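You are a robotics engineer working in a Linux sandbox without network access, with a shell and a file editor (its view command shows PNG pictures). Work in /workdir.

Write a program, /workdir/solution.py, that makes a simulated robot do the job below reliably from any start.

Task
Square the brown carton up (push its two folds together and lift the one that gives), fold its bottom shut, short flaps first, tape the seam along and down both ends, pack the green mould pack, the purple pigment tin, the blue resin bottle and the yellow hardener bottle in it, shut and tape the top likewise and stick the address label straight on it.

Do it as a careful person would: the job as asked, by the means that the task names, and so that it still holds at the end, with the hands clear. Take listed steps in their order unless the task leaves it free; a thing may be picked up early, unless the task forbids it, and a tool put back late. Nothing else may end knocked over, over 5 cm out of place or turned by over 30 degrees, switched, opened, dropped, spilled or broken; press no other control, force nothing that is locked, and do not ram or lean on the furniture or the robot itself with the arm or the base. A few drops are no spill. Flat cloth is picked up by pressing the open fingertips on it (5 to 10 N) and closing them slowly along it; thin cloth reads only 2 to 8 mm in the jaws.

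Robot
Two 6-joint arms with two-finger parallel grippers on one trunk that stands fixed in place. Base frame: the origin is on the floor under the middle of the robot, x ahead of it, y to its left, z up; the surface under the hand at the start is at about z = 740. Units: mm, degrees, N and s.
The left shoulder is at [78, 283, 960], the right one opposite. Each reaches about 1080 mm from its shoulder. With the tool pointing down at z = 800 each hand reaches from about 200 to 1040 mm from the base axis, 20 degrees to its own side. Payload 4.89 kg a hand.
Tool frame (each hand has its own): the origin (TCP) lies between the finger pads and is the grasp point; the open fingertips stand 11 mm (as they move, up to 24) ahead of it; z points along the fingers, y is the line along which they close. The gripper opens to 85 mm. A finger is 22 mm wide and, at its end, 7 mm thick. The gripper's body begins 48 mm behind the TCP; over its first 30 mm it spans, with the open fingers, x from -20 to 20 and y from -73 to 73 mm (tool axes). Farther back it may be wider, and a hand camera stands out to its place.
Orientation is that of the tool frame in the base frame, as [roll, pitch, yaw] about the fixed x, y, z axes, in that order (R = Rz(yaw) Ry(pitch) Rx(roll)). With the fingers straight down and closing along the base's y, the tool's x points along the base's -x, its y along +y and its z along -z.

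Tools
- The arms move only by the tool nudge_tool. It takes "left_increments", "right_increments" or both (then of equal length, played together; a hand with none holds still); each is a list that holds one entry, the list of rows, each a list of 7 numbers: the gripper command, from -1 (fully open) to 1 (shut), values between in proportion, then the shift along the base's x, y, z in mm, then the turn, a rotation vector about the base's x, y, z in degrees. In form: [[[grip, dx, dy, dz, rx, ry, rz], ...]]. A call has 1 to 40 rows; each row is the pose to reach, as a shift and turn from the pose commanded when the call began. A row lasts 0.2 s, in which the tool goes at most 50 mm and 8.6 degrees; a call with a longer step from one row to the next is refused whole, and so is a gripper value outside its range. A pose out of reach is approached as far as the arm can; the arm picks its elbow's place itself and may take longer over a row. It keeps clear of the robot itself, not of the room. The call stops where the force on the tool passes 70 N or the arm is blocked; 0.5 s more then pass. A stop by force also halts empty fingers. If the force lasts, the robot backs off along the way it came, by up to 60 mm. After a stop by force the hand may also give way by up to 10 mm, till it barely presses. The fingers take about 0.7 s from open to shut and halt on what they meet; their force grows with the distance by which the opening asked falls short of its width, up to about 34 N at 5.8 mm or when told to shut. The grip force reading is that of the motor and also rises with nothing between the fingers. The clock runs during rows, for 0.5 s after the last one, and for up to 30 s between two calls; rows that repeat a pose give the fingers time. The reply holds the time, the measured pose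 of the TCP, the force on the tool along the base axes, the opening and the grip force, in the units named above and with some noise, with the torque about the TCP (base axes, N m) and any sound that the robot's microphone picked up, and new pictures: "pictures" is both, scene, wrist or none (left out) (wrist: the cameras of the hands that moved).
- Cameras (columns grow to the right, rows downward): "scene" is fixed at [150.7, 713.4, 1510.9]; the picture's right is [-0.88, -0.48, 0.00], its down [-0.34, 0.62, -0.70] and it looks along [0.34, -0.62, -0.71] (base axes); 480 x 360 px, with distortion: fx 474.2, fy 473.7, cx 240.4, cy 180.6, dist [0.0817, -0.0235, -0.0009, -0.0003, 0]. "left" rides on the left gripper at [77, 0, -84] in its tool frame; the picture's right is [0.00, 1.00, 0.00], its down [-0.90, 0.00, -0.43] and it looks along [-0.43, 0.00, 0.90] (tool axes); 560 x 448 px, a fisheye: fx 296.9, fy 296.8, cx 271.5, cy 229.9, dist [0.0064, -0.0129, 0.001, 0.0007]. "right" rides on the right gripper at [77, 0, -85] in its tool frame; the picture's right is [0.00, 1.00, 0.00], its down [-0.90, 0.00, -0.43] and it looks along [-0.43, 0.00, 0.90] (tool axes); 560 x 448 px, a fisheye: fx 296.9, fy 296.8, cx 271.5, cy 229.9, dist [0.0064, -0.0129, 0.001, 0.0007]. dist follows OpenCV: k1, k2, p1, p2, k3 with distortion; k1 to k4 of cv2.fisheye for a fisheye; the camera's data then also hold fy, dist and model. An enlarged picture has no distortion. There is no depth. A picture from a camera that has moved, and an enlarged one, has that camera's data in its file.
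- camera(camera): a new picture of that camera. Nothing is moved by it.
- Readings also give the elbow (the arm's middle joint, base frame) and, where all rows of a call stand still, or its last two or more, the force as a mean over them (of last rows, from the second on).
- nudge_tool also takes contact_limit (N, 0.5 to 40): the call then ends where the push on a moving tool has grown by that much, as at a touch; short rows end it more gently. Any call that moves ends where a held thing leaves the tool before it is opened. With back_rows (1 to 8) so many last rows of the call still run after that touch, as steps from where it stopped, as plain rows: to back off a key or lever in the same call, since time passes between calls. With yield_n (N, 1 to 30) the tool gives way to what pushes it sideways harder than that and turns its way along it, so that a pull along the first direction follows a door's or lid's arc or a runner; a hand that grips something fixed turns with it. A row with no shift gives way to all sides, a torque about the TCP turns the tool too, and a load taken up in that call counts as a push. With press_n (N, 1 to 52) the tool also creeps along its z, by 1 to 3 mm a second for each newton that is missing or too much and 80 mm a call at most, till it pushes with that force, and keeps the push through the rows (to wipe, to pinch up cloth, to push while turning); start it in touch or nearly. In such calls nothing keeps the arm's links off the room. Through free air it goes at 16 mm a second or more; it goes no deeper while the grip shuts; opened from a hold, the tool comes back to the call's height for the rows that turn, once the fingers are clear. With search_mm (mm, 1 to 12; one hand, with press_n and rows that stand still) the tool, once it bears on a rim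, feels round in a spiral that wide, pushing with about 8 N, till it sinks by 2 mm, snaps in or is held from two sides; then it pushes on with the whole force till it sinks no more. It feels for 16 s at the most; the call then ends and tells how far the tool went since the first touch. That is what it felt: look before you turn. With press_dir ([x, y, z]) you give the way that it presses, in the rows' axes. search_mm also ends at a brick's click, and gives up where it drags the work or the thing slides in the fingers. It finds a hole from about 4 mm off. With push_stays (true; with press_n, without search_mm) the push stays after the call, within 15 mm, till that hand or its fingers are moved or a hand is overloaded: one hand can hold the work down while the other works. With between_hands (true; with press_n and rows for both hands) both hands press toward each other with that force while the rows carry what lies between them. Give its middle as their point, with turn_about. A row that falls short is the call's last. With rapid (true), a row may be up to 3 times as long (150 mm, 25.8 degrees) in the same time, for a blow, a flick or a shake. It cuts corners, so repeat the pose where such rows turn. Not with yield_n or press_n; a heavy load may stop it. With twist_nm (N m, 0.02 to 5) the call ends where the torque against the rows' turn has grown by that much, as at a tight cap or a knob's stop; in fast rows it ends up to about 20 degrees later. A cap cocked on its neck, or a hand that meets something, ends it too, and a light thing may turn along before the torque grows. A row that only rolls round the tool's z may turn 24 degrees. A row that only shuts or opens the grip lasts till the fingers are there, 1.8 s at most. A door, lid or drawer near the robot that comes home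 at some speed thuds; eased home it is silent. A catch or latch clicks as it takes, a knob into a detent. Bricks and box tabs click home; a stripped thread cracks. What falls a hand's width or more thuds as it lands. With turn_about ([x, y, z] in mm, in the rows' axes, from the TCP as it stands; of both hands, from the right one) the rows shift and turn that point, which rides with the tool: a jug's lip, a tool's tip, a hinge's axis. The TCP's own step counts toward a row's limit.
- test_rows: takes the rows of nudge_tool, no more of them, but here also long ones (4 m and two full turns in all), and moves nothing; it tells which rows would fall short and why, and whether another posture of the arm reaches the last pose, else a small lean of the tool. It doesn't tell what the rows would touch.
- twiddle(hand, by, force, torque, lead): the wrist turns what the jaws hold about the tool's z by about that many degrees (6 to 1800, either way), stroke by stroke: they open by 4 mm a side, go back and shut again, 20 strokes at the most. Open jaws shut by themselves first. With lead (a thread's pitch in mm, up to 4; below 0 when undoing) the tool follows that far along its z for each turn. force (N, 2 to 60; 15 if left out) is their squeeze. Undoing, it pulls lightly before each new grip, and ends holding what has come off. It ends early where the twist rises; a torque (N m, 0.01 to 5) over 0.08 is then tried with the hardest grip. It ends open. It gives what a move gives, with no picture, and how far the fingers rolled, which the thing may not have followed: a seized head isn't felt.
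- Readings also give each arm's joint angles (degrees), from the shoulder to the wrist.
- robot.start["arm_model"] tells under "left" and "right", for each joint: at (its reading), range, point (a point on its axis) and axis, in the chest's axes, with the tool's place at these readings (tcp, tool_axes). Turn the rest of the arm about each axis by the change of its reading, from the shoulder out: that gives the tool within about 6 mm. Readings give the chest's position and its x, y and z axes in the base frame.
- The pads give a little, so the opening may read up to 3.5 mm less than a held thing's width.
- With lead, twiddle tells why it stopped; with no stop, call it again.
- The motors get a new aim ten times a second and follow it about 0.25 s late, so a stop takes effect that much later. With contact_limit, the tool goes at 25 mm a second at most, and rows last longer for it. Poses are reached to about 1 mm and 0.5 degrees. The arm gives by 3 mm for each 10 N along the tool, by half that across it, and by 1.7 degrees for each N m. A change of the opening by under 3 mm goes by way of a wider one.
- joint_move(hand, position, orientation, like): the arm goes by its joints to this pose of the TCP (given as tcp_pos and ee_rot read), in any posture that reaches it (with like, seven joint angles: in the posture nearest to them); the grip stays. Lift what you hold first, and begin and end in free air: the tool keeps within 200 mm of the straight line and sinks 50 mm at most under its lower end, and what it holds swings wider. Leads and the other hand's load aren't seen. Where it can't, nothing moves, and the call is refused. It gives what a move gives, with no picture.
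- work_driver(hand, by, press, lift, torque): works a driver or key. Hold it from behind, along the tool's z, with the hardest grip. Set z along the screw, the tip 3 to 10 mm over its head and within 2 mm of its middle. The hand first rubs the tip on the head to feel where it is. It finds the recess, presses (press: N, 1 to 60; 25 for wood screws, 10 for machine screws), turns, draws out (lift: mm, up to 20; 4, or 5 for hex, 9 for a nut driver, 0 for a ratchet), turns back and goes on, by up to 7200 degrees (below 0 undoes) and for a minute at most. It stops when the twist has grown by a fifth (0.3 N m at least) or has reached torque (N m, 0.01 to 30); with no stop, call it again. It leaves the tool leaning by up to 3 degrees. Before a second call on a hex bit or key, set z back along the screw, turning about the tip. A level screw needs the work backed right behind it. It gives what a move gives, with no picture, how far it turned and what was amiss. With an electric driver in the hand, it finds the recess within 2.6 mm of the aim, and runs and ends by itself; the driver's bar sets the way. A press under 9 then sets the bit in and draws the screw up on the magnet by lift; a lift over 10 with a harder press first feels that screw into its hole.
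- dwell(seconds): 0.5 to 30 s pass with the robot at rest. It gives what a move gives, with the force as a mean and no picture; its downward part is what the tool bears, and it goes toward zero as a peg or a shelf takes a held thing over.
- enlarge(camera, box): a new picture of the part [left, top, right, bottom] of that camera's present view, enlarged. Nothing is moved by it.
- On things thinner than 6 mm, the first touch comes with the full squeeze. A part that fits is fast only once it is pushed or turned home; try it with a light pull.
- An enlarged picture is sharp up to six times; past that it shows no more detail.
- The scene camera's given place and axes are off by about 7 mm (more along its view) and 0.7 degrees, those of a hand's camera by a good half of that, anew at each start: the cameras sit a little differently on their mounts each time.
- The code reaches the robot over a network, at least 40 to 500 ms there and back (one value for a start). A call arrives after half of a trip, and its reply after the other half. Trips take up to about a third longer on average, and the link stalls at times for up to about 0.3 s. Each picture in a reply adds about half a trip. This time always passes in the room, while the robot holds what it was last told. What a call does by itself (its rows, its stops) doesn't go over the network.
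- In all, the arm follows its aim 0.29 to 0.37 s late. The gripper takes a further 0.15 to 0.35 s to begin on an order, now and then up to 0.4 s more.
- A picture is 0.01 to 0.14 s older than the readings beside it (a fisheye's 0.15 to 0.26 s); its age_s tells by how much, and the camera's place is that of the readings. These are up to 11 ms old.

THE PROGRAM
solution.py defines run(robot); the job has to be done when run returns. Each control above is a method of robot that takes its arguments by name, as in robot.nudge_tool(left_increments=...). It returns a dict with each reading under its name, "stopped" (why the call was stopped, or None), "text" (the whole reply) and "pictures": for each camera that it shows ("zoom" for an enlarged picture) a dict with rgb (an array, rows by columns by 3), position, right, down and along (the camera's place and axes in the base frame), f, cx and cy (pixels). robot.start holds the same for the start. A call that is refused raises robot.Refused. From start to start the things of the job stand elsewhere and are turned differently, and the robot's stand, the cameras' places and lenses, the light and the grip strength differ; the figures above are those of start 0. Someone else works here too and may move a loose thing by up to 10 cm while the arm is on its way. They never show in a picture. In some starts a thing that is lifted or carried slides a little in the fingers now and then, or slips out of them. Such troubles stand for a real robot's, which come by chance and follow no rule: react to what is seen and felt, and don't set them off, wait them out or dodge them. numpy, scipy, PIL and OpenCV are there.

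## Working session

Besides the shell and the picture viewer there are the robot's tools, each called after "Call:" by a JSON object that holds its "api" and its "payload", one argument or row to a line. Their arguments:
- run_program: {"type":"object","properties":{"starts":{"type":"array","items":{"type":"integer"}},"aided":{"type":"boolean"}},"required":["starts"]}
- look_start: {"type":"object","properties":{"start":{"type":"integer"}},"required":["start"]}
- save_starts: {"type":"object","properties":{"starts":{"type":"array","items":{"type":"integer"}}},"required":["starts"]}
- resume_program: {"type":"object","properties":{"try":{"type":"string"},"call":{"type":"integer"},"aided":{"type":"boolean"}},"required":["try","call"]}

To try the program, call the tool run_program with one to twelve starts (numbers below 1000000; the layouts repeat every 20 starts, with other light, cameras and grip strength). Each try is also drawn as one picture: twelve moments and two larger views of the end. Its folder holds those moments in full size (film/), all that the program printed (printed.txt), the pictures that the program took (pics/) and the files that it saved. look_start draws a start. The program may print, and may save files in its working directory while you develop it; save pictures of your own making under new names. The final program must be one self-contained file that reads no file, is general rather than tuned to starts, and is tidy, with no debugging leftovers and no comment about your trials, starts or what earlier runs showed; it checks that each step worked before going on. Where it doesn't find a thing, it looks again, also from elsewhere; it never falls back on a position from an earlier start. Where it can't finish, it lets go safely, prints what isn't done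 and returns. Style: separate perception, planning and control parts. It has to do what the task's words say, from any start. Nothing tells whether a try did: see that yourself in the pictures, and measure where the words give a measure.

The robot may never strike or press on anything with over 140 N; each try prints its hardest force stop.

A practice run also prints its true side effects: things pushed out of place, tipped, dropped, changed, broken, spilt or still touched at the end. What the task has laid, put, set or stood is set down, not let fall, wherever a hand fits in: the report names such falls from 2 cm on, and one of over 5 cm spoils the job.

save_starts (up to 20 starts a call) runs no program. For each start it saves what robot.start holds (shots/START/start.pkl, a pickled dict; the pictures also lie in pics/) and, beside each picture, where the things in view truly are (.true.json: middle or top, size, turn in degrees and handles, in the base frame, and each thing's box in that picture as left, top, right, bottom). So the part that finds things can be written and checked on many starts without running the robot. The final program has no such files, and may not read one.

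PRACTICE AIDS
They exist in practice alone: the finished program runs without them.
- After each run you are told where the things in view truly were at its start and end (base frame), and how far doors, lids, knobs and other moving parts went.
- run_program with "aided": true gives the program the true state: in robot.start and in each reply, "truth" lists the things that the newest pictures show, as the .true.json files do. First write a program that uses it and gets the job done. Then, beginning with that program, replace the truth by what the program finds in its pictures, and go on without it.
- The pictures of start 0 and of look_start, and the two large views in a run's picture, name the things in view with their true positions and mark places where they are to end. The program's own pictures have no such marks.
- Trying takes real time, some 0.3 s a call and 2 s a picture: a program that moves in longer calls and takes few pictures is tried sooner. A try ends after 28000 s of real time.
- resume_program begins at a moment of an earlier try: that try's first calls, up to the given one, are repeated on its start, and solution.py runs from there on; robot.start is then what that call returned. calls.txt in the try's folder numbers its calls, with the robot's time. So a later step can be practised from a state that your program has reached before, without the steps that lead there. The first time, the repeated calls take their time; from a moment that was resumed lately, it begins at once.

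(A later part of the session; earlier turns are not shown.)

Call:
{"api": "resume_program", "payload": {
  "try": "037_start3",
  "call": 323,
  "aided": true
}}

```text
start 3: the program ran to its end; ended at 835 s after 53 calls; force stops 0; side effects: none; picture: runs/038_start3/film.png
truly, at the start (base frame, mm): brown carton middle [484.0, 70.0, 742.0], turned -93.0 degrees; green mould pack middle [357.0, -225.0, 761.0], turned -91.0 degrees; brown carton inside top [440.0, 72.0, 808.0], turned -93.0 degrees; purple pigment tin middle [335.0, -40.0, 756.0], turned 156.0 degrees; blue resin bottle middle [656.0, -36.0, 780.0], turned -128.0 degrees; yellow hardener bottle middle [556.0, -219.0, 775.0], turned -7.0 degrees; address label middle [655.0, -194.0, 815.0], turned -86.0 degrees; upper cottage storey middle [535.0, -308.0, 767.0], turned -110.0 degrees; red cottage roof middle [632.0, -338.0, 771.0], turned -90.0 degrees; lower cottage storey middle [457.0, -353.0, 763.0], turned -75.0 degrees; red tape gun middle [503.0, 263.0, 769.0], turned 3.0 degrees; label feeder middle [735.0, -189.0, 808.0], turned -86.0 degrees; garden base middle [532.0, -538.0, 753.0], turned -90.0 degrees; red turret top middle [382.0, -293.0, 754.0], turned -90.0 degrees; brown carton left top flap middle [566.0, 96.0, 748.0], turned to 0.0 degrees (shut 90.0, open 0.0); battery tea light middle [372.0, -373.0, 757.0], turned -90.0 degrees
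truly, at the end (base frame, mm): brown carton middle [490.0, 90.0, 792.0], turned 0.0 degrees; green mould pack middle [430.0, 27.0, 768.0], turned 90.0 degrees; address label middle [655.0, -194.0, 815.0], turned -86.0 degrees; lower cottage storey middle [457.0, -353.0, 763.0], turned -75.0 degrees; upper cottage storey middle [535.0, -308.0, 767.0], turned -110.0 degrees; red turret top middle [382.0, -293.0, 754.0], turned -90.0 degrees; brown carton back top flap middle [489.0, -10.0, 843.0], turned to 90.2 degrees (shut 90.0, open 0.0); brown carton back wall middle [489.0, -43.0, 792.0], turned to 90.2 degrees (shut 90.0, open 0.0); battery tea light middle [372.0, -373.0, 757.0], turned -90.0 degrees; brown carton left top flap middle [426.0, 24.0, 839.0], turned to 90.0 degrees (shut 90.0, open 0.0); fir tree middle [377.0, -456.0, 773.0], turned -90.0 degrees; red cottage roof middle [632.0, -338.0, 771.0], turned -90.0 degrees; brown carton right top flap middle [553.0, 23.0, 839.0], turned to 90.0 degrees (shut 90.0, open 0.0); brown carton front top flap middle [490.0, 57.0, 843.0], turned to 90.3 degrees (shut 90.0, open 0.0); brown carton left wall middle [393.0, 24.0, 792.0], turned to 89.8 degrees (shut 90.0, open 0.0); label feeder middle [735.0, -189.0, 808.0], turned -86.0 degrees
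truly, parts that move: brown carton left top flap turns from 90 (shut) to 0 (open) degrees: 0 at the start, 0 to 90 on the way, 90 at the end; brown carton right top flap turns from 90 (shut) to 0 (open) degrees: 84.9 at the start, 84.8 to 90 on the way, 90 at the end; brown carton back top flap turns from 90 (shut) to 0 (open) degrees: -3.4 at the start, -3.4 to 90.4 on the way, 90.2 at the end; brown carton front top flap turns from 90 (shut) to 0 (open) degrees: -3.9 at the start, -3.9 to 90.4 on the way, 90.3 at the end; brown carton right wall turns from 90 (shut) to 0 (open) degrees: 89.8 at the start, 89.8 to 89.8 on the way, 89.8 at the end; brown carton left wall turns from 90 (shut) to 0 (open) degrees: 89.8 at the start, 89.8 to 89.8 on the way, 89.8 at the end; brown carton back wall turns from 90 (shut) to 0 (open) degrees: 90.2 at the start, 90.2 to 90.2 on the way, 90.2 at the end; brown carton back bottom flap turns from 90 (shut) to 0 (open) degrees: 90 at the start, 90 to 90 on the way, 90 at the end
 0.13 -0.09] o21.8
lift t735 r p[484. 244. 968.] e[-0.2  0.1 -1.1] F[-0.5 -0.8 -4.4] T[-0.1   0.28  0.  ] o21.8
19 4.0 [ 48.3 -17.4  25.2] [-28.2   0.3 -27.3]
grip 34.44081338299311 [-51.8 -18.   -6.5]
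hold t747 l p[431.  27. 886.] e[-0.7  1.6 -1.1] F[ 0.8 -0.7  1. ] T[-0.04  0.03 -0.04] o85.0
hold t753 l p[429.  25. 868.] e[-0.5 -0.4  4.9] F[-2.7  1.5 14.7] T[0.15 0.14 0.02] o42.3
    C[489.  90. 792.] y0 t90 batofl=90 bawa=90 frbofl=90 frtofl=90 letofl=90 lewa=90 ritofl=90 riwa=90
 (110.5, 0, -5, 90, 4) got 3.4 F [ 3.4 -0.7 -0.5] T [ 0.03 -0.49  0.01] o 21.8 off [-1.  0. -0.] roller [110.5   0.6   3. ] c 1.70
 (110.5, 25, -5, 90, 4.5) got 3.1 F [ 3.1  0.5 -0.1] T [-0.02 -0.59 -0.01] o 21.8 off [-3.4  0.  -0. ] roller [109.9  -0.2  28.2] c 1.70
 (88, 65, -5, 0, 6) got 6.1 F [1.  1.2 6.1] T [ 0.02  0.28 -0.02] o 21.8 off [-3.4  0.   0. ] roller [87.   1.2 67.3] c 0.31
 (40, 65, 10, 0, 8) got 7.8 F [-0.3 -0.8  7.8] T [-0.06  0.08  0.02] o 21.8 off [-3.4  0.  -0. ] roller [39.1  1.2 66.5] c 0.20
 (0, 65, 25, 0, 7) got -0.8 F [-0.2 -0.3 -0.8] T [0.04 0.22 0.  ] o 21.8 off [-3.4  0.  -2.4] roller [-1.9  1.3 66.8] c 0.31
 (-40, 65, 42, 0, 6) got 4.2 F [0.1 0.2 4.2] T [ 0.03 -0.34 -0.01] o 21.8 off [-3.4  0.  -3.6] roller [-43.2  -0.7  64.8] c 0.65
 (-80, 65, 58, 0, 5) got 5.6 F [-0.6  0.9  5.6] T [ 0.07 -0.53  0.02] o 21.8 off [-3.4  0.  -2.9] roller [-84.6  -0.7  63.6] c 1.09
hold t793 l p[548.  27. 866.] e[-1.   1.7  4.2] F[0.2 1.  6.3] T[ 0.05 -0.03  0.01] o44.4
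 (-92, 65, 58, 0, 4.5) got 4.6 F [0.6 0.3 4.6] T [ 0.01 -0.58 -0.02] o 21.8 off [-3.4  0.  -2.9] roller [-95.4  -0.5  63.7] c 1.09
 (-110.5, 31, 58, -90, 3) got 3.3 F [-3.3  0.8  0.8] T [0.07 0.67 0.17] o 21.8 off [-3.7  0.  -2.9] roller [-112.1    0.5   33.7] c 0.92
 (-110.5, 12, 58, -90, 4.5) got 6.5 F [-6.5  0.2  1.7] T [0.08 0.87 0.12] o 21.8 off [-5.5  0.  -2.9] roller [-111.3    1.    15.2] c 0.92
 (-110.5, -3, 58, -90, 4.5) got 2.2 F [-2.2  0.1  0. ] T [0.02 0.55 0.05] o 21.8 off [-3.4  0.  -2.9] roller [-111.4   -0.4    1.2] c 0.92
 (-110.5, -3, 44, -90, 3) got 4.2 F [-4.2  0.3 -0.9] T [0.05 0.93 0.11] o 22.2 off [-3.4  0.  -2.9] roller [-109.8    1.4   -1.9] c 1.30
heard 44 snap, rip
 (-138.5, -3, 49, -90, 0) got -0.9 F [ 0.9  0.2 -0.4] T [0.03 0.28 0.01] o 22.2 off [-3.4  0.  -2.9] roller [-139.3   -0.    -1.5] c 1.17
back t825 r p[452. 244. 770.] e[1.4 0.7 1.7] F[ 0.7 -0.6 -2.4] T[-0.12 -0.09 -0.01] o22.1
    C[490.  90. 792.] y0 t90 batofl=90 bawa=90 frtofl=90 letofl=90 lewa=90 ritofl=90
```

```bash
cd /workdir; ls; ls runs | tail -5; ls runs/038_start3 runs/038_start3/pics; head -50 runs/038_start3/printed.txt; tail -3 runs/038_start3/calls.txt
```

```text
__pycache__
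core.py
dbg.py
dev.py
geo.py
job.py
kin.py
lay.py
lib0.py
m.py
pics
runs
shots
solution.py
st.py
start0
ur.py
v
034_start3
035_start3
036_start3
037_start3
038_start3
runs/038_start3:
calls.txt
film
film.png
pics
printed.txt
solution.py

runs/038_start3/pics:
390_right.json
390_right.png
396_zoom.json
396_zoom.png
398_zoom.json
398_zoom.png
401_zoom.json
401_zoom.png
407_right.json
407_right.png
408_right.json
408_right.png
417_zoom.json
417_zoom.png
437_zoom.json
437_zoom.png
447_zoom.json
447_zoom.png
None
93 t706 l p[488.  58. 867.] e[-0.8 -1.   0.3] F[ 1.5 -0.2  7.2] T[0.03 0.   0.02] o60.5
93 t706 r p[489.  -8. 869.] e[0.1 0.8 1.9] F[-1.6  0.3  5.4] T[-0.01  0.1  -0.01] o60.1
    C[489.  90. 792.] y0 t90 babofl=90 batofl=86 bawa=90 frbofl=90 frtofl=88 letofl=90 lewa=90 ritofl=90 riwa=90
    C[489.  90. 792.] y0 t90 babofl=90 batofl=86 bawa=90 frtofl=89 letofl=90 lewa=90 ritofl=90 riwa=90
    C[489.  90. 792.] y0 t90 babofl=90 batofl=40 bawa=90 frbofl=90 frtofl=45 letofl=86 lewa=90 ritofl=86 riwa=90
gun t730 r p[453. 245. 768.] e[-1.3  1.3 -0.9] F[-0.4 -0.2  0.2] T[ 0.04  0.13 -0.09] o21.8
lift t735 r p[484. 244. 968.] e[-0.2  0.1 -1.1] F[-0.5 -0.8 -4.4] T[-0.1   0.28  0.  ] o21.8
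19 4.0 [ 48.3 -17.4  25.2] [-28.2   0.3 -27.3]
grip 34.44081338299311 [-51.8 -18.   -6.5]
hold t747 l p[431.  27. 886.] e[-0.7  1.6 -1.1] F[ 0.8 -0.7  1. ] T[-0.04  0.03 -0.04] o85.0
hold t753 l p[429.  25. 868.] e[-0.5 -0.4  4.9] F[-2.7  1.5 14.7] T[0.15 0.14 0.02] o42.3
    C[489.  90. 792.] y0 t90 batofl=90 bawa=90 frbofl=90 frtofl=90 letofl=90 lewa=90 ritofl=90 riwa=90
 (110.5, 0, -5, 90, 4) got 3.4 F [ 3.4 -0.7 -0.5] T [ 0.03 -0.49  0.01] o 21.8 off [-1.  0. -0.] roller [110.5   0.6   3. ] c 1.70
 (110.5, 25, -5, 90, 4.5) got 3.1 F [ 3.1  0.5 -0.1] T [-0.02 -0.59 -0.01] o 21.8 off [-3.4  0.  -0. ] roller [109.9  -0.2  28.2] c 1.70
 (88, 65, -5, 0, 6) got 6.1 F [1.  1.2 6.1] T [ 0.02  0.28 -0.02] o 21.8 off [-3.4  0.   0. ] roller [87.   1.2 67.3] c 0.31
 (40, 65, 10, 0, 8) got 7.8 F [-0.3 -0.8  7.8] T [-0.06  0.08  0.02] o 21.8 off [-3.4  0.  -0. ] roller [39.1  1.2 66.5] c 0.20
 (0, 65, 25, 0, 7) got -0.8 F [-0.2 -0.3 -0.8] T [0.04 0.22 0.  ] o 21.8 off [-3.4  0.  -2.4] roller [-1.9  1.3 66.8] c 0.31
 (-40, 65, 42, 0, 6) got 4.2 F [0.1 0.2 4.2] T [ 0.03 -0.34 -0.01] o 21.8 off [-3.4  0.  -3.6] roller [-43.2  -0.7  64.8] c 0.65
 (-80, 65, 58, 0, 5) got 5.6 F [-0.6  0.9  5.6] T [ 0.07 -0.53  0.02] o 21.8 off [-3.4  0.  -2.9] roller [-84.6  -0.7  63.6] c 1.09
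hold t793 l p[548.  27. 866.] e[-1.   1.7  4.2] F[0.2 1.  6.3] T[ 0.05 -0.03  0.01] o44.4
 (-92, 65, 58, 0, 4.5) got 4.6 F [0.6 0.3 4.6] T [ 0.01 -0.58 -0.02] o 21.8 off [-3.4  0.  -2.9] roller [-95.4  -0.5  63.7] c 1.09
 (-110.5, 31, 58, -90, 3) got 3.3 F [-3.3  0.8  0.8] T [0.07 0.67 0.17] o 21.8 off [-3.7  0.  -2.9] roller [-112.1    0.5   33.7] c 0.92
 (-110.5, 12, 58, -90, 4.5) got 6.5 F [-6.5  0.2  1.7] T [0.08 0.87 0.12] o 21.8 off [-5.5  0.  -2.9] roller [-111.3    1.    15.2] c 0.92
 (-110.5, -3, 58, -90, 4.5) got 2.2 F [-2.2  0.1  0. ] T [0.02 0.55 0.05] o 21.8 off [-3.4  0.  -2.9] roller [-111.4   -0.4    1.2] c 0.92
 (-110.5, -3, 44, -90, 3) got 4.2 F [-4.2  0.3 -0.9] T [0.05 0.93 0.11] o 22.2 off [-3.4  0.  -2.9] roller [-109.8    1.4   -1.9] c 1.30
heard 44 snap, rip
 (-138.5, -3, 49, -90, 0) got -0.9 F [ 0.9  0.2 -0.4] T [0.03 0.28 0.01] o 22.2 off [-3.4  0.  -2.9] roller [-139.3   -0.    -1.5] c 1.17
back t825 r p[452. 244. 770.] e[1.4 0.7 1.7] F[ 0.7 -0.6 -2.4] T[-0.12 -0.09 -0.01] o22.1
    C[490.  90. 792.] y0 t90 batofl=90 bawa=90 frtofl=90 letofl=90 lewa=90 ritofl=90
374 828.7 s nudge_tool
375 834.7 s nudge_tool
376 834.9 s enlarge
```

```bash
cd /workdir; cat core.py; cat dbg.py
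```

```text
import re

import numpy as np
from scipy.spatial.transform import Rotation

# ---------------------------------------------------------------- geometry

HANDS = ("left", "right")
SIDE = {"left": 1, "right": -1}
X, Y, Z = np.eye(3)


def vec(*values):
    return np.array(values, float)


def dot(a, b):
    return (a * b).sum(-1)


def norm(v):
    return np.linalg.norm(v, axis=-1)


def unit(v):
    return v / (norm(v)[..., None] + 1e-12)


def sin(degrees):
    return np.sin(np.radians(degrees))


def cos(degrees):
    return np.cos(np.radians(degrees))


def wrap(degrees, period=360):
    return (degrees + period / 2) % period - period / 2


def heading(v):
    return np.degrees(np.arctan2(v[..., 1], v[..., 0]))


def turn(rotvec):
    return Rotation.from_rotvec(rotvec, degrees=True).as_matrix()


def rotvec(matrix):
    return Rotation.from_matrix(matrix).as_rotvec(degrees=True)


def rx(degrees):
    return turn(X * degrees)


def ry(degrees):
    return turn(Y * degrees)


def rz(degrees):
    return turn(Z * degrees)


DOWN = ry(180)


class Frame:
    """A rigid pose; `@` chains frames or maps points out of the frame."""

    def __init__(self, p=(0, 0, 0), R=np.eye(3)):
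        self.p, self.R = np.array(p, float), R

    def __matmul__(self, other):
        if isinstance(other, Frame):
            return Frame(self.p + self.R @ other.p, self.R @ other.R)
        return self.p + np.asarray(other, float) @ self.R.T

    def __add__(self, shift):
        return Frame(self.p + shift, self.R)

    def inverse(self):
        return Frame(-self.R.T @ self.p, self.R.T)

    def toward(self, other, part):
        return Frame(self.p + (other.p - self.p) * part, turn(rotvec(other.R @ self.R.T) * part) @ self.R)

    def apart(self, other):
        return norm(other.p - self.p), norm(rotvec(other.R @ self.R.T))

    @property
    def yaw(self):
        return heading(self.R[:, 0])


class Failed(Exception):
    """A step cannot be finished."""


# ---------------------------------------------------------------- the robot's shape

TABLE = 740.0
UPPER_ARM, FOREARM, ARM_OFFSET, WRIST_LINK, WRIST_TO_TCP = 425.0, 392.0, 134.0, 100.0, 242.1
JOINT_LOW, JOINT_HIGH = vec(-165, -90, 12, -60, 8, -171), vec(165, 107, 158, 267, 168, 171)
COLUMN = {hand: vec(60, 420 * SIDE[hand], 960) for hand in HANDS}


def level(angle):
    return np.stack([cos(angle), sin(angle), 0 * angle], -1)


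def joints_for(hand, p, R):
    """Joint angles of the elbow-up posture for tool poses (any number at once)."""
    side, z = SIDE[hand], R[..., 2]
    wrist = p - WRIST_TO_TCP * z - COLUMN[hand]
    swing = heading(wrist) + side * np.degrees(np.arcsin(np.clip(ARM_OFFSET / norm(wrist[..., :2]), -1, 1)))
    ahead, normal = level(swing), level(swing + 90)
    link = unit(np.cross(z, normal))
    end = wrist - WRIST_LINK * link
    u, v = dot(end, ahead), end[..., 2]
    bend = np.degrees(np.arccos(np.clip((u * u + v * v - UPPER_ARM ** 2 - FOREARM ** 2) / (2 * UPPER_ARM * FOREARM), -1, 1)))
    lean = np.degrees(np.arctan2(u, v) - np.arctan2(FOREARM * sin(bend), UPPER_ARM + FOREARM * cos(bend)))
    pitch = wrap(lean + bend - 14 - np.degrees(np.arctan2(dot(link, ahead), link[..., 2]))) + 104
    yaw = 90 + side * np.degrees(np.arctan2(dot(z, normal), dot(z, np.cross(normal, link))))
    roll = side * np.degrees(np.arctan2(dot(np.cross(link, R[..., 0]), z), -dot(link, R[..., 0])))
    return np.stack([-side * swing, lean, bend, pitch, yaw, roll], -1)


def arm_at(hand, q):
    """Tool position, tool axes and the arm's links (start, end, radius) for joint angles."""
    side = SIDE[hand]
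    q = np.asarray(q, float)
    ahead, normal = level(-side * q[..., 0]), level(90 - side * q[..., 0])

    def along(angle):
        return ahead * sin(angle)[..., None] + Z * cos(angle)[..., None]

    base, inward = COLUMN[hand] + 0 * ahead, -side * normal
    elbow = base + UPPER_ARM * along(q[..., 1])
    end = elbow + FOREARM * along(q[..., 1] + q[..., 2])
    link = along(q[..., 1] + q[..., 2] - q[..., 3] + 90)
    wrist = end + ARM_OFFSET * inward + WRIST_LINK * link
    z = np.cross(normal, link) * sin(q[..., 4:5]) + inward * cos(q[..., 4:5])
    x = -link * cos(q[..., 5:6]) + side * np.cross(z, link) * sin(q[..., 5:6])
    links = [(base - 160 * Z, base + 10 * Z, 62), (base, base + 148 * inward, 62),
             (base + 138 * inward, elbow + 138 * inward, 52), (elbow + 148 * inward, elbow + 7 * inward, 60),
             (elbow + 7 * inward, end + 7 * inward, 42), (end - 8 * inward, end + 70 * inward, 42),
             (wrist - 115 * link, wrist - 50 * link, 42), (wrist - 15 * z, wrist + 100 * z, 41)]
    return wrist + WRIST_TO_TCP * z, np.stack([x, np.cross(z, x), z], -1), links


def tip_reach(opening):
    """How far the fingertips stand ahead of the TCP."""
    return np.sqrt(57.15 ** 2 - (opening / 2 - 4.9) ** 2) - 33


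def gripper_balls(opening):
    """The gripper as balls (x, y, z, radius) in the tool frame."""
    tip, half = tip_reach(opening), opening / 2
    balls = [(0, 0, -80, 32), (0, 0, -110, 38), (87, 0, -98, 21), (58, 0, -112, 14), (-47, 0, -110, 19)]
    for s in (1, -1):
        balls += [(x, s * (half + 4), tip - z, 6) for x in (-5, 5) for z in (6, 17, 28)]
        balls += [(0, s * (half + 9), tip - 42, 15), (0, s * (half * 0.7 + 24), tip - 60, 19), (0, s * (44 + half * 0.22), -62, 19)]
    return np.array(balls, float)


def fingertip(point, R, opening, edge=0):
    """Tool pose that puts the fingertips (edge -1 or 1: their far or camera-side edge) at a point."""
    return Frame(point - R @ vec(11 * edge, 0, tip_reach(opening)), R)


# ---------------------------------------------------------------- planning: clearance


class Block:
    """An obstacle: a box about a frame's origin, with edges rounded by `blunt`."""

    def __init__(self, frame, size, blunt=0):
        self.frame, self.half, self.blunt = frame, np.array(size, float) / 2, blunt

    def distance(self, points):
        over = np.abs((points - self.frame.p) @ self.frame.R) - (self.half - self.blunt)
        return norm(np.maximum(over, 0)) + np.minimum(over.max(-1), 0) - self.blunt

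    def balls(self, radius=12):
        radius = min(radius, self.half.min())
        axes = [np.linspace(radius - h, h - radius, int((h - radius) / 14) + 2) for h in self.half]
        grid = np.stack(np.meshgrid(*axes), -1).reshape(-1, 3)
        grid = grid[(np.abs(grid) > self.half - radius - 0.1).sum(1) >= 2]
        return np.column_stack([self.frame @ grid, np.full(len(grid), radius)])


TRUNK = Block(Frame((20, 0, 600)), (320, 1100, 410))
FAR_LINKS, LINK_BALLS = 3, (3, 4, 9, 4, 11, 3, 3, 5)


class Sweep:
    """One arm along a series of tool poses, as balls."""

    def __init__(self, hand, poses, opening, load=None):
        p, R = np.array([f.p for f in poses]), np.array([f.R for f in poses])
        self.q = joints_for(hand, p, R)
        links = arm_at(hand, self.q)[2]
        arm = [np.concatenate([a + (b - a) * t, np.full((len(p), 1), r)], -1)
               for (a, b, r), count in zip(links, LINK_BALLS) for t in np.linspace(0, 1, count)]
        tool = gripper_balls(opening) if load is None else np.vstack([gripper_balls(opening), load])
        tool = np.concatenate([p[:, None] + np.einsum("nij,kj->nki", R, tool[:, :3]),
                               np.broadcast_to(tool[:, 3:], (len(p), len(tool), 1))], -1)
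        self.balls = np.concatenate([np.stack(arm, 1), tool], 1)
        self.trunk, self.rest = np.split(self.balls, [sum(LINK_BALLS[:FAR_LINKS])], 1)

    def ease(self):
        """Margin to the joint limits and the arm's own links, on the scale of a clearance in mm."""
        limits = 4 * np.minimum(self.q - JOINT_LOW, JOINT_HIGH - self.q).min()
        if len(self.q) > 1 and np.abs(np.diff(self.q, axis=0)).max() > 100:
            return -1000.0
        wrist = self.balls[:, sum(LINK_BALLS[:6]):]
        forearm = self.balls[:, sum(LINK_BALLS[:4]):sum(LINK_BALLS[:5])]
        return min(limits, 2 * (ball_gap(self.trunk, wrist) - 30), ball_gap(forearm, self.balls[:, sum(LINK_BALLS):]) - 10)

    def gap(self, blocks):
        return min((block.distance(self.rest[..., :3]) - self.rest[..., 3]).min() for block in [TRUNK, *blocks])


def ball_gap(a, b):
    """Least gap between two sets of balls, moment by moment."""
    squares = dot(a[..., :3], a[..., :3])[:, :, None] + dot(b[..., :3], b[..., :3])[:, None] - 2 * a[..., :3] @ b[..., :3].swapaxes(1, 2)
    return (np.sqrt(np.maximum(squares, 0)) - a[:, :, None, 3] - b[:, None, :, 3]).min()


def densify(paths, step=45.0, angle=8.0):
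    """Waypoints of one or both hands, filled in evenly and in step."""
    dense = {hand: [path[0]] for hand, path in paths.items()}
    for k in range(1, len(next(iter(paths.values())))):
        count = max(max(d / step, a / angle) for d, a in (path[k - 1].apart(path[k]) for path in paths.values()))
        count = max(1, int(np.ceil(count - 1e-6)))
        for hand, path in paths.items():
            dense[hand] += [path[k - 1].toward(path[k], i / count) for i in range(1, count + 1)]
    return dense


def joint_line(hand, start, end, count=12):
    """Poses along a straight line in joint space."""
    q0, q1 = (joints_for(hand, f.p, f.R) for f in (start, end))
    p, R, _ = arm_at(hand, q0 + (q1 - q0) * np.linspace(0, 1, count + 1)[1:-1, None])
    return [start, *map(Frame, p, R), end]


def best_of(options, score, enough=np.inf):
    """The option with the highest score, or the first that scores enough."""
    top, choice = -np.inf, None
    for option in options:
        value = score(option)
        if value > top:
            top, choice = value, option
            if top >= enough:
                break
    return choice, top


# ---------------------------------------------------------------- control: the arms


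class Arms:
    """Keeps track of what both hands were told and moves them."""

    def __init__(self, robot):
        self.robot, self.reply = robot, robot.start
        self.aim = {hand: self.pose(hand) for hand in HANDS}
        self.opening = {hand: 85.0 for hand in HANDS}
        self.load = {hand: None for hand in HANDS}

    def pose(self, hand):
        angles = self.reply[hand + "_ee_rot"]
        return Frame(self.reply[hand + "_tcp_pos"], Rotation.from_euler("xyz", angles, degrees=True).as_matrix())

    def force(self, hand):
        return np.array(self.reply[hand + "_ft_force"], float)

    def torque(self, hand):
        return np.array(self.reply[hand + "_ft_torque"], float)

    def width(self, hand):
        return self.reply[hand + "_opening"]

    def clearance(self, paths, blocks, openings=None, step=60.0):
        """Least room along paths of one or both hands; a hand without a path stands still."""
        dense = densify(paths, step, step / 4)
        openings = {**self.opening, **(openings or {})}
        sweeps = {hand: Sweep(hand, dense.get(hand, [self.aim[hand]]), openings[hand], self.load[hand]) for hand in HANDS}
        room = min(min(sweeps[hand].ease(), sweeps[hand].gap(blocks)) for hand in paths)
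        return min(room, ball_gap(sweeps["left"].balls, sweeps["right"].balls))

    def follow(self, paths, speed=200.0, spin=38.0, hold=0, openings=None, **options):
        """Goes through waypoints. Returns why the robot stopped early, or None."""
        self.opening.update(openings or {})
        rows = densify({hand: [self.aim[hand], *path] for hand, path in paths.items()}, speed * 0.2, spin * 0.2)
        rows = {hand: path[1:] + path[-1:] * hold for hand, path in rows.items()}
        while any(rows.values()):
            part = {hand: path[:40] for hand, path in rows.items()}
            increments = {hand + "_increments": [[self.row(hand, pose) for pose in path]] for hand, path in part.items()}
            self.reply = self.robot.nudge_tool(**increments, **options)
            stop = self.reply["stopped"] or ("out of reach" if "out of reach" in self.reply["text"] else None)
            for hand, path in part.items():
                self.aim[hand] = self.pose(hand) if stop else path[-1]
            lost = re.search(r"row (\d+) \((\w+) hand\): the held thing left", stop or "")
            if lost and self.load[lost[2]] is None:
                rows = densify({hand: [self.aim[hand], *path[int(lost[1]) - 1:]] for hand, path in rows.items()}, speed * 0.21, spin * 0.2)
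                rows = {hand: path[1:] for hand, path in rows.items()}
            elif stop:
                return stop
            else:
                rows = {hand: path[40:] for hand, path in rows.items()}
        return None

    def row(self, hand, pose):
        aim = self.aim[hand]
        grip = np.clip(1 - self.opening[hand] / 42.5, -1, 1)
        return [float(v) for v in (grip, *(pose.p - aim.p), *rotvec(pose.R @ aim.R.T))]

    def move(self, paths, **options):
        """As follow, where nothing should stop the hands."""
        stop = self.follow(paths, **options)
        if stop:
            raise Failed(f"a move was stopped ({stop})")

    def shift(self, hand, by, **options):
        return self.follow({hand: [self.aim[hand] + by]}, **options)

    def grip(self, hand, opening, hold=3):
        return self.follow({hand: [self.aim[hand]]}, openings={hand: opening}, hold=hold)

    def routes(self, goals):
        """Ways through free air, the plain ones first."""
        for rise, fall in ((0, 0), (60, 60), (0, 120), (120, 0), (140, 140), (0, 240), (240, 0), (240, 240)):
            for line in (lambda hand, a, b: [a.toward(b, t) for t in np.linspace(0, 1, 13)], joint_line):
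                yield {hand: [self.aim[hand], *line(hand, self.aim[hand] + rise * Z, goal + fall * Z), goal]
                       for hand, goal in goals.items()}

    def travel(self, goals, blocks, openings=None):
        """Brings hands to poses through free air, round the obstacles."""
        wide = {hand: max(self.opening[hand], (openings or {}).get(hand, 0)) for hand in goals}
        ends = min(self.clearance({hand: [pose[hand]] for hand in goals}, blocks, wide) for pose in (self.aim, goals))
        wanted = min(25.0, ends - 2)
        route, room = best_of(self.routes(goals), lambda route: self.clearance(route, blocks, wide), wanted)
        if room < min(wanted, 8.0):
            raise Failed(f"no free way for the hands ({room:.0f} mm)")
        self.move({hand: path[1:] for hand, path in thin_out(route).items()}, speed=240, spin=42, openings=openings)


def thin_out(paths, step=47.0, angle=8.3):
    """Resamples paths evenly, one waypoint to a row."""
    count = len(next(iter(paths.values())))
    lengths = [max(max(d / step, a / angle) for d, a in (path[k].apart(path[k + 1]) for path in paths.values()))
               for k in range(count - 1)]
    marks = np.concatenate([[0], np.cumsum(np.maximum(lengths, 1e-6))])
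    places = np.interp(np.linspace(0, marks[-1], int(marks[-1]) + 2), marks, np.arange(count)).clip(0, count - 1 - 1e-9)
    return {hand: [path[int(s)].toward(path[int(s) + 1], s % 1) for s in places] for hand, path in paths.items()}
from core import *
import time,pickle,json,glob
np.set_printoptions(precision=1,suppress=True,linewidth=170)
def show(a,tag,hs=HANDS):
    for h in hs:
        p=a.pose(h); print('%s t%.0f %s p%s e%s F%s T%s o%.1f'%(tag,a.reply['clock'],h[0],p.p.round(),p.p-a.aim[h].p,a.force(h),np.array2string(a.torque(h),precision=2),a.width(h)))
TR={}
def note(r):
    for t in r.get('truth') or []: TR[t['name']]=t
    return r
def angles(r):
    note(r); o=[]
    for t in r.get('truth') or []:
        if t['name']=='brown carton': o.append('C%s y%.0f t%.0f'%(np.array(t['centre']),t['yaw'],t['tilt']))
        elif 'brown carton' in t['name'] and 'now' in t: o.append('%s=%.0f'%(''.join(w[:2] for w in t['name'].split()[2:]),t['now']))
    print('   ',' '.join(sorted(o)))
def zoom(robot,P,half,k):
    d=np.array(P,float)-k['position']; x,y,z=d@k['right'],d@k['down'],d@k['along']; u=k['cx']+k['f']*x/z; v=k['cy']+k['f']*y/z
    return note(robot.enlarge(camera='scene',box=[int(max(0,u-half)),int(max(0,v-half)),int(min(480,u+half)),int(min(360,v+half))]))
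def layout(s):
    T={}
    for f in glob.glob(f'/workdir/shots/{s}/pics/*.true.json'):
        for t in json.load(open(f))['things']: T[t['name']]=t
    return T
def scenecam(s): return pickle.load(open(f'/workdir/shots/{s}/start.pkl','rb'))['pictures']['scene']
def blocks_of(T):
    B={}
    for n,t in T.items():
        if 'size' in t and len(t['size'])==3 and 'brown' not in n:
            f=Frame(t['centre'],rz(t['yaw']))
            if t['size'][2]>250:
                if f.R[0,1]<0: f=f@Frame(R=rz(180))
                B[n]=Block(f@Frame((0,0,0),rx(-36)),(420,20,330))
            else: B[n]=Block(f,t['size'])
    return B
def resume(robot):
    a=Arms(robot); a.reply=robot.dwell(seconds=.7); a.aim={h:a.pose(h) for h in HANDS}
    for h in HANDS: a.opening[h]=0. if a.reply[h+'_grasp_force']>8 else min(85.,round(a.width(h)))
    return a
```

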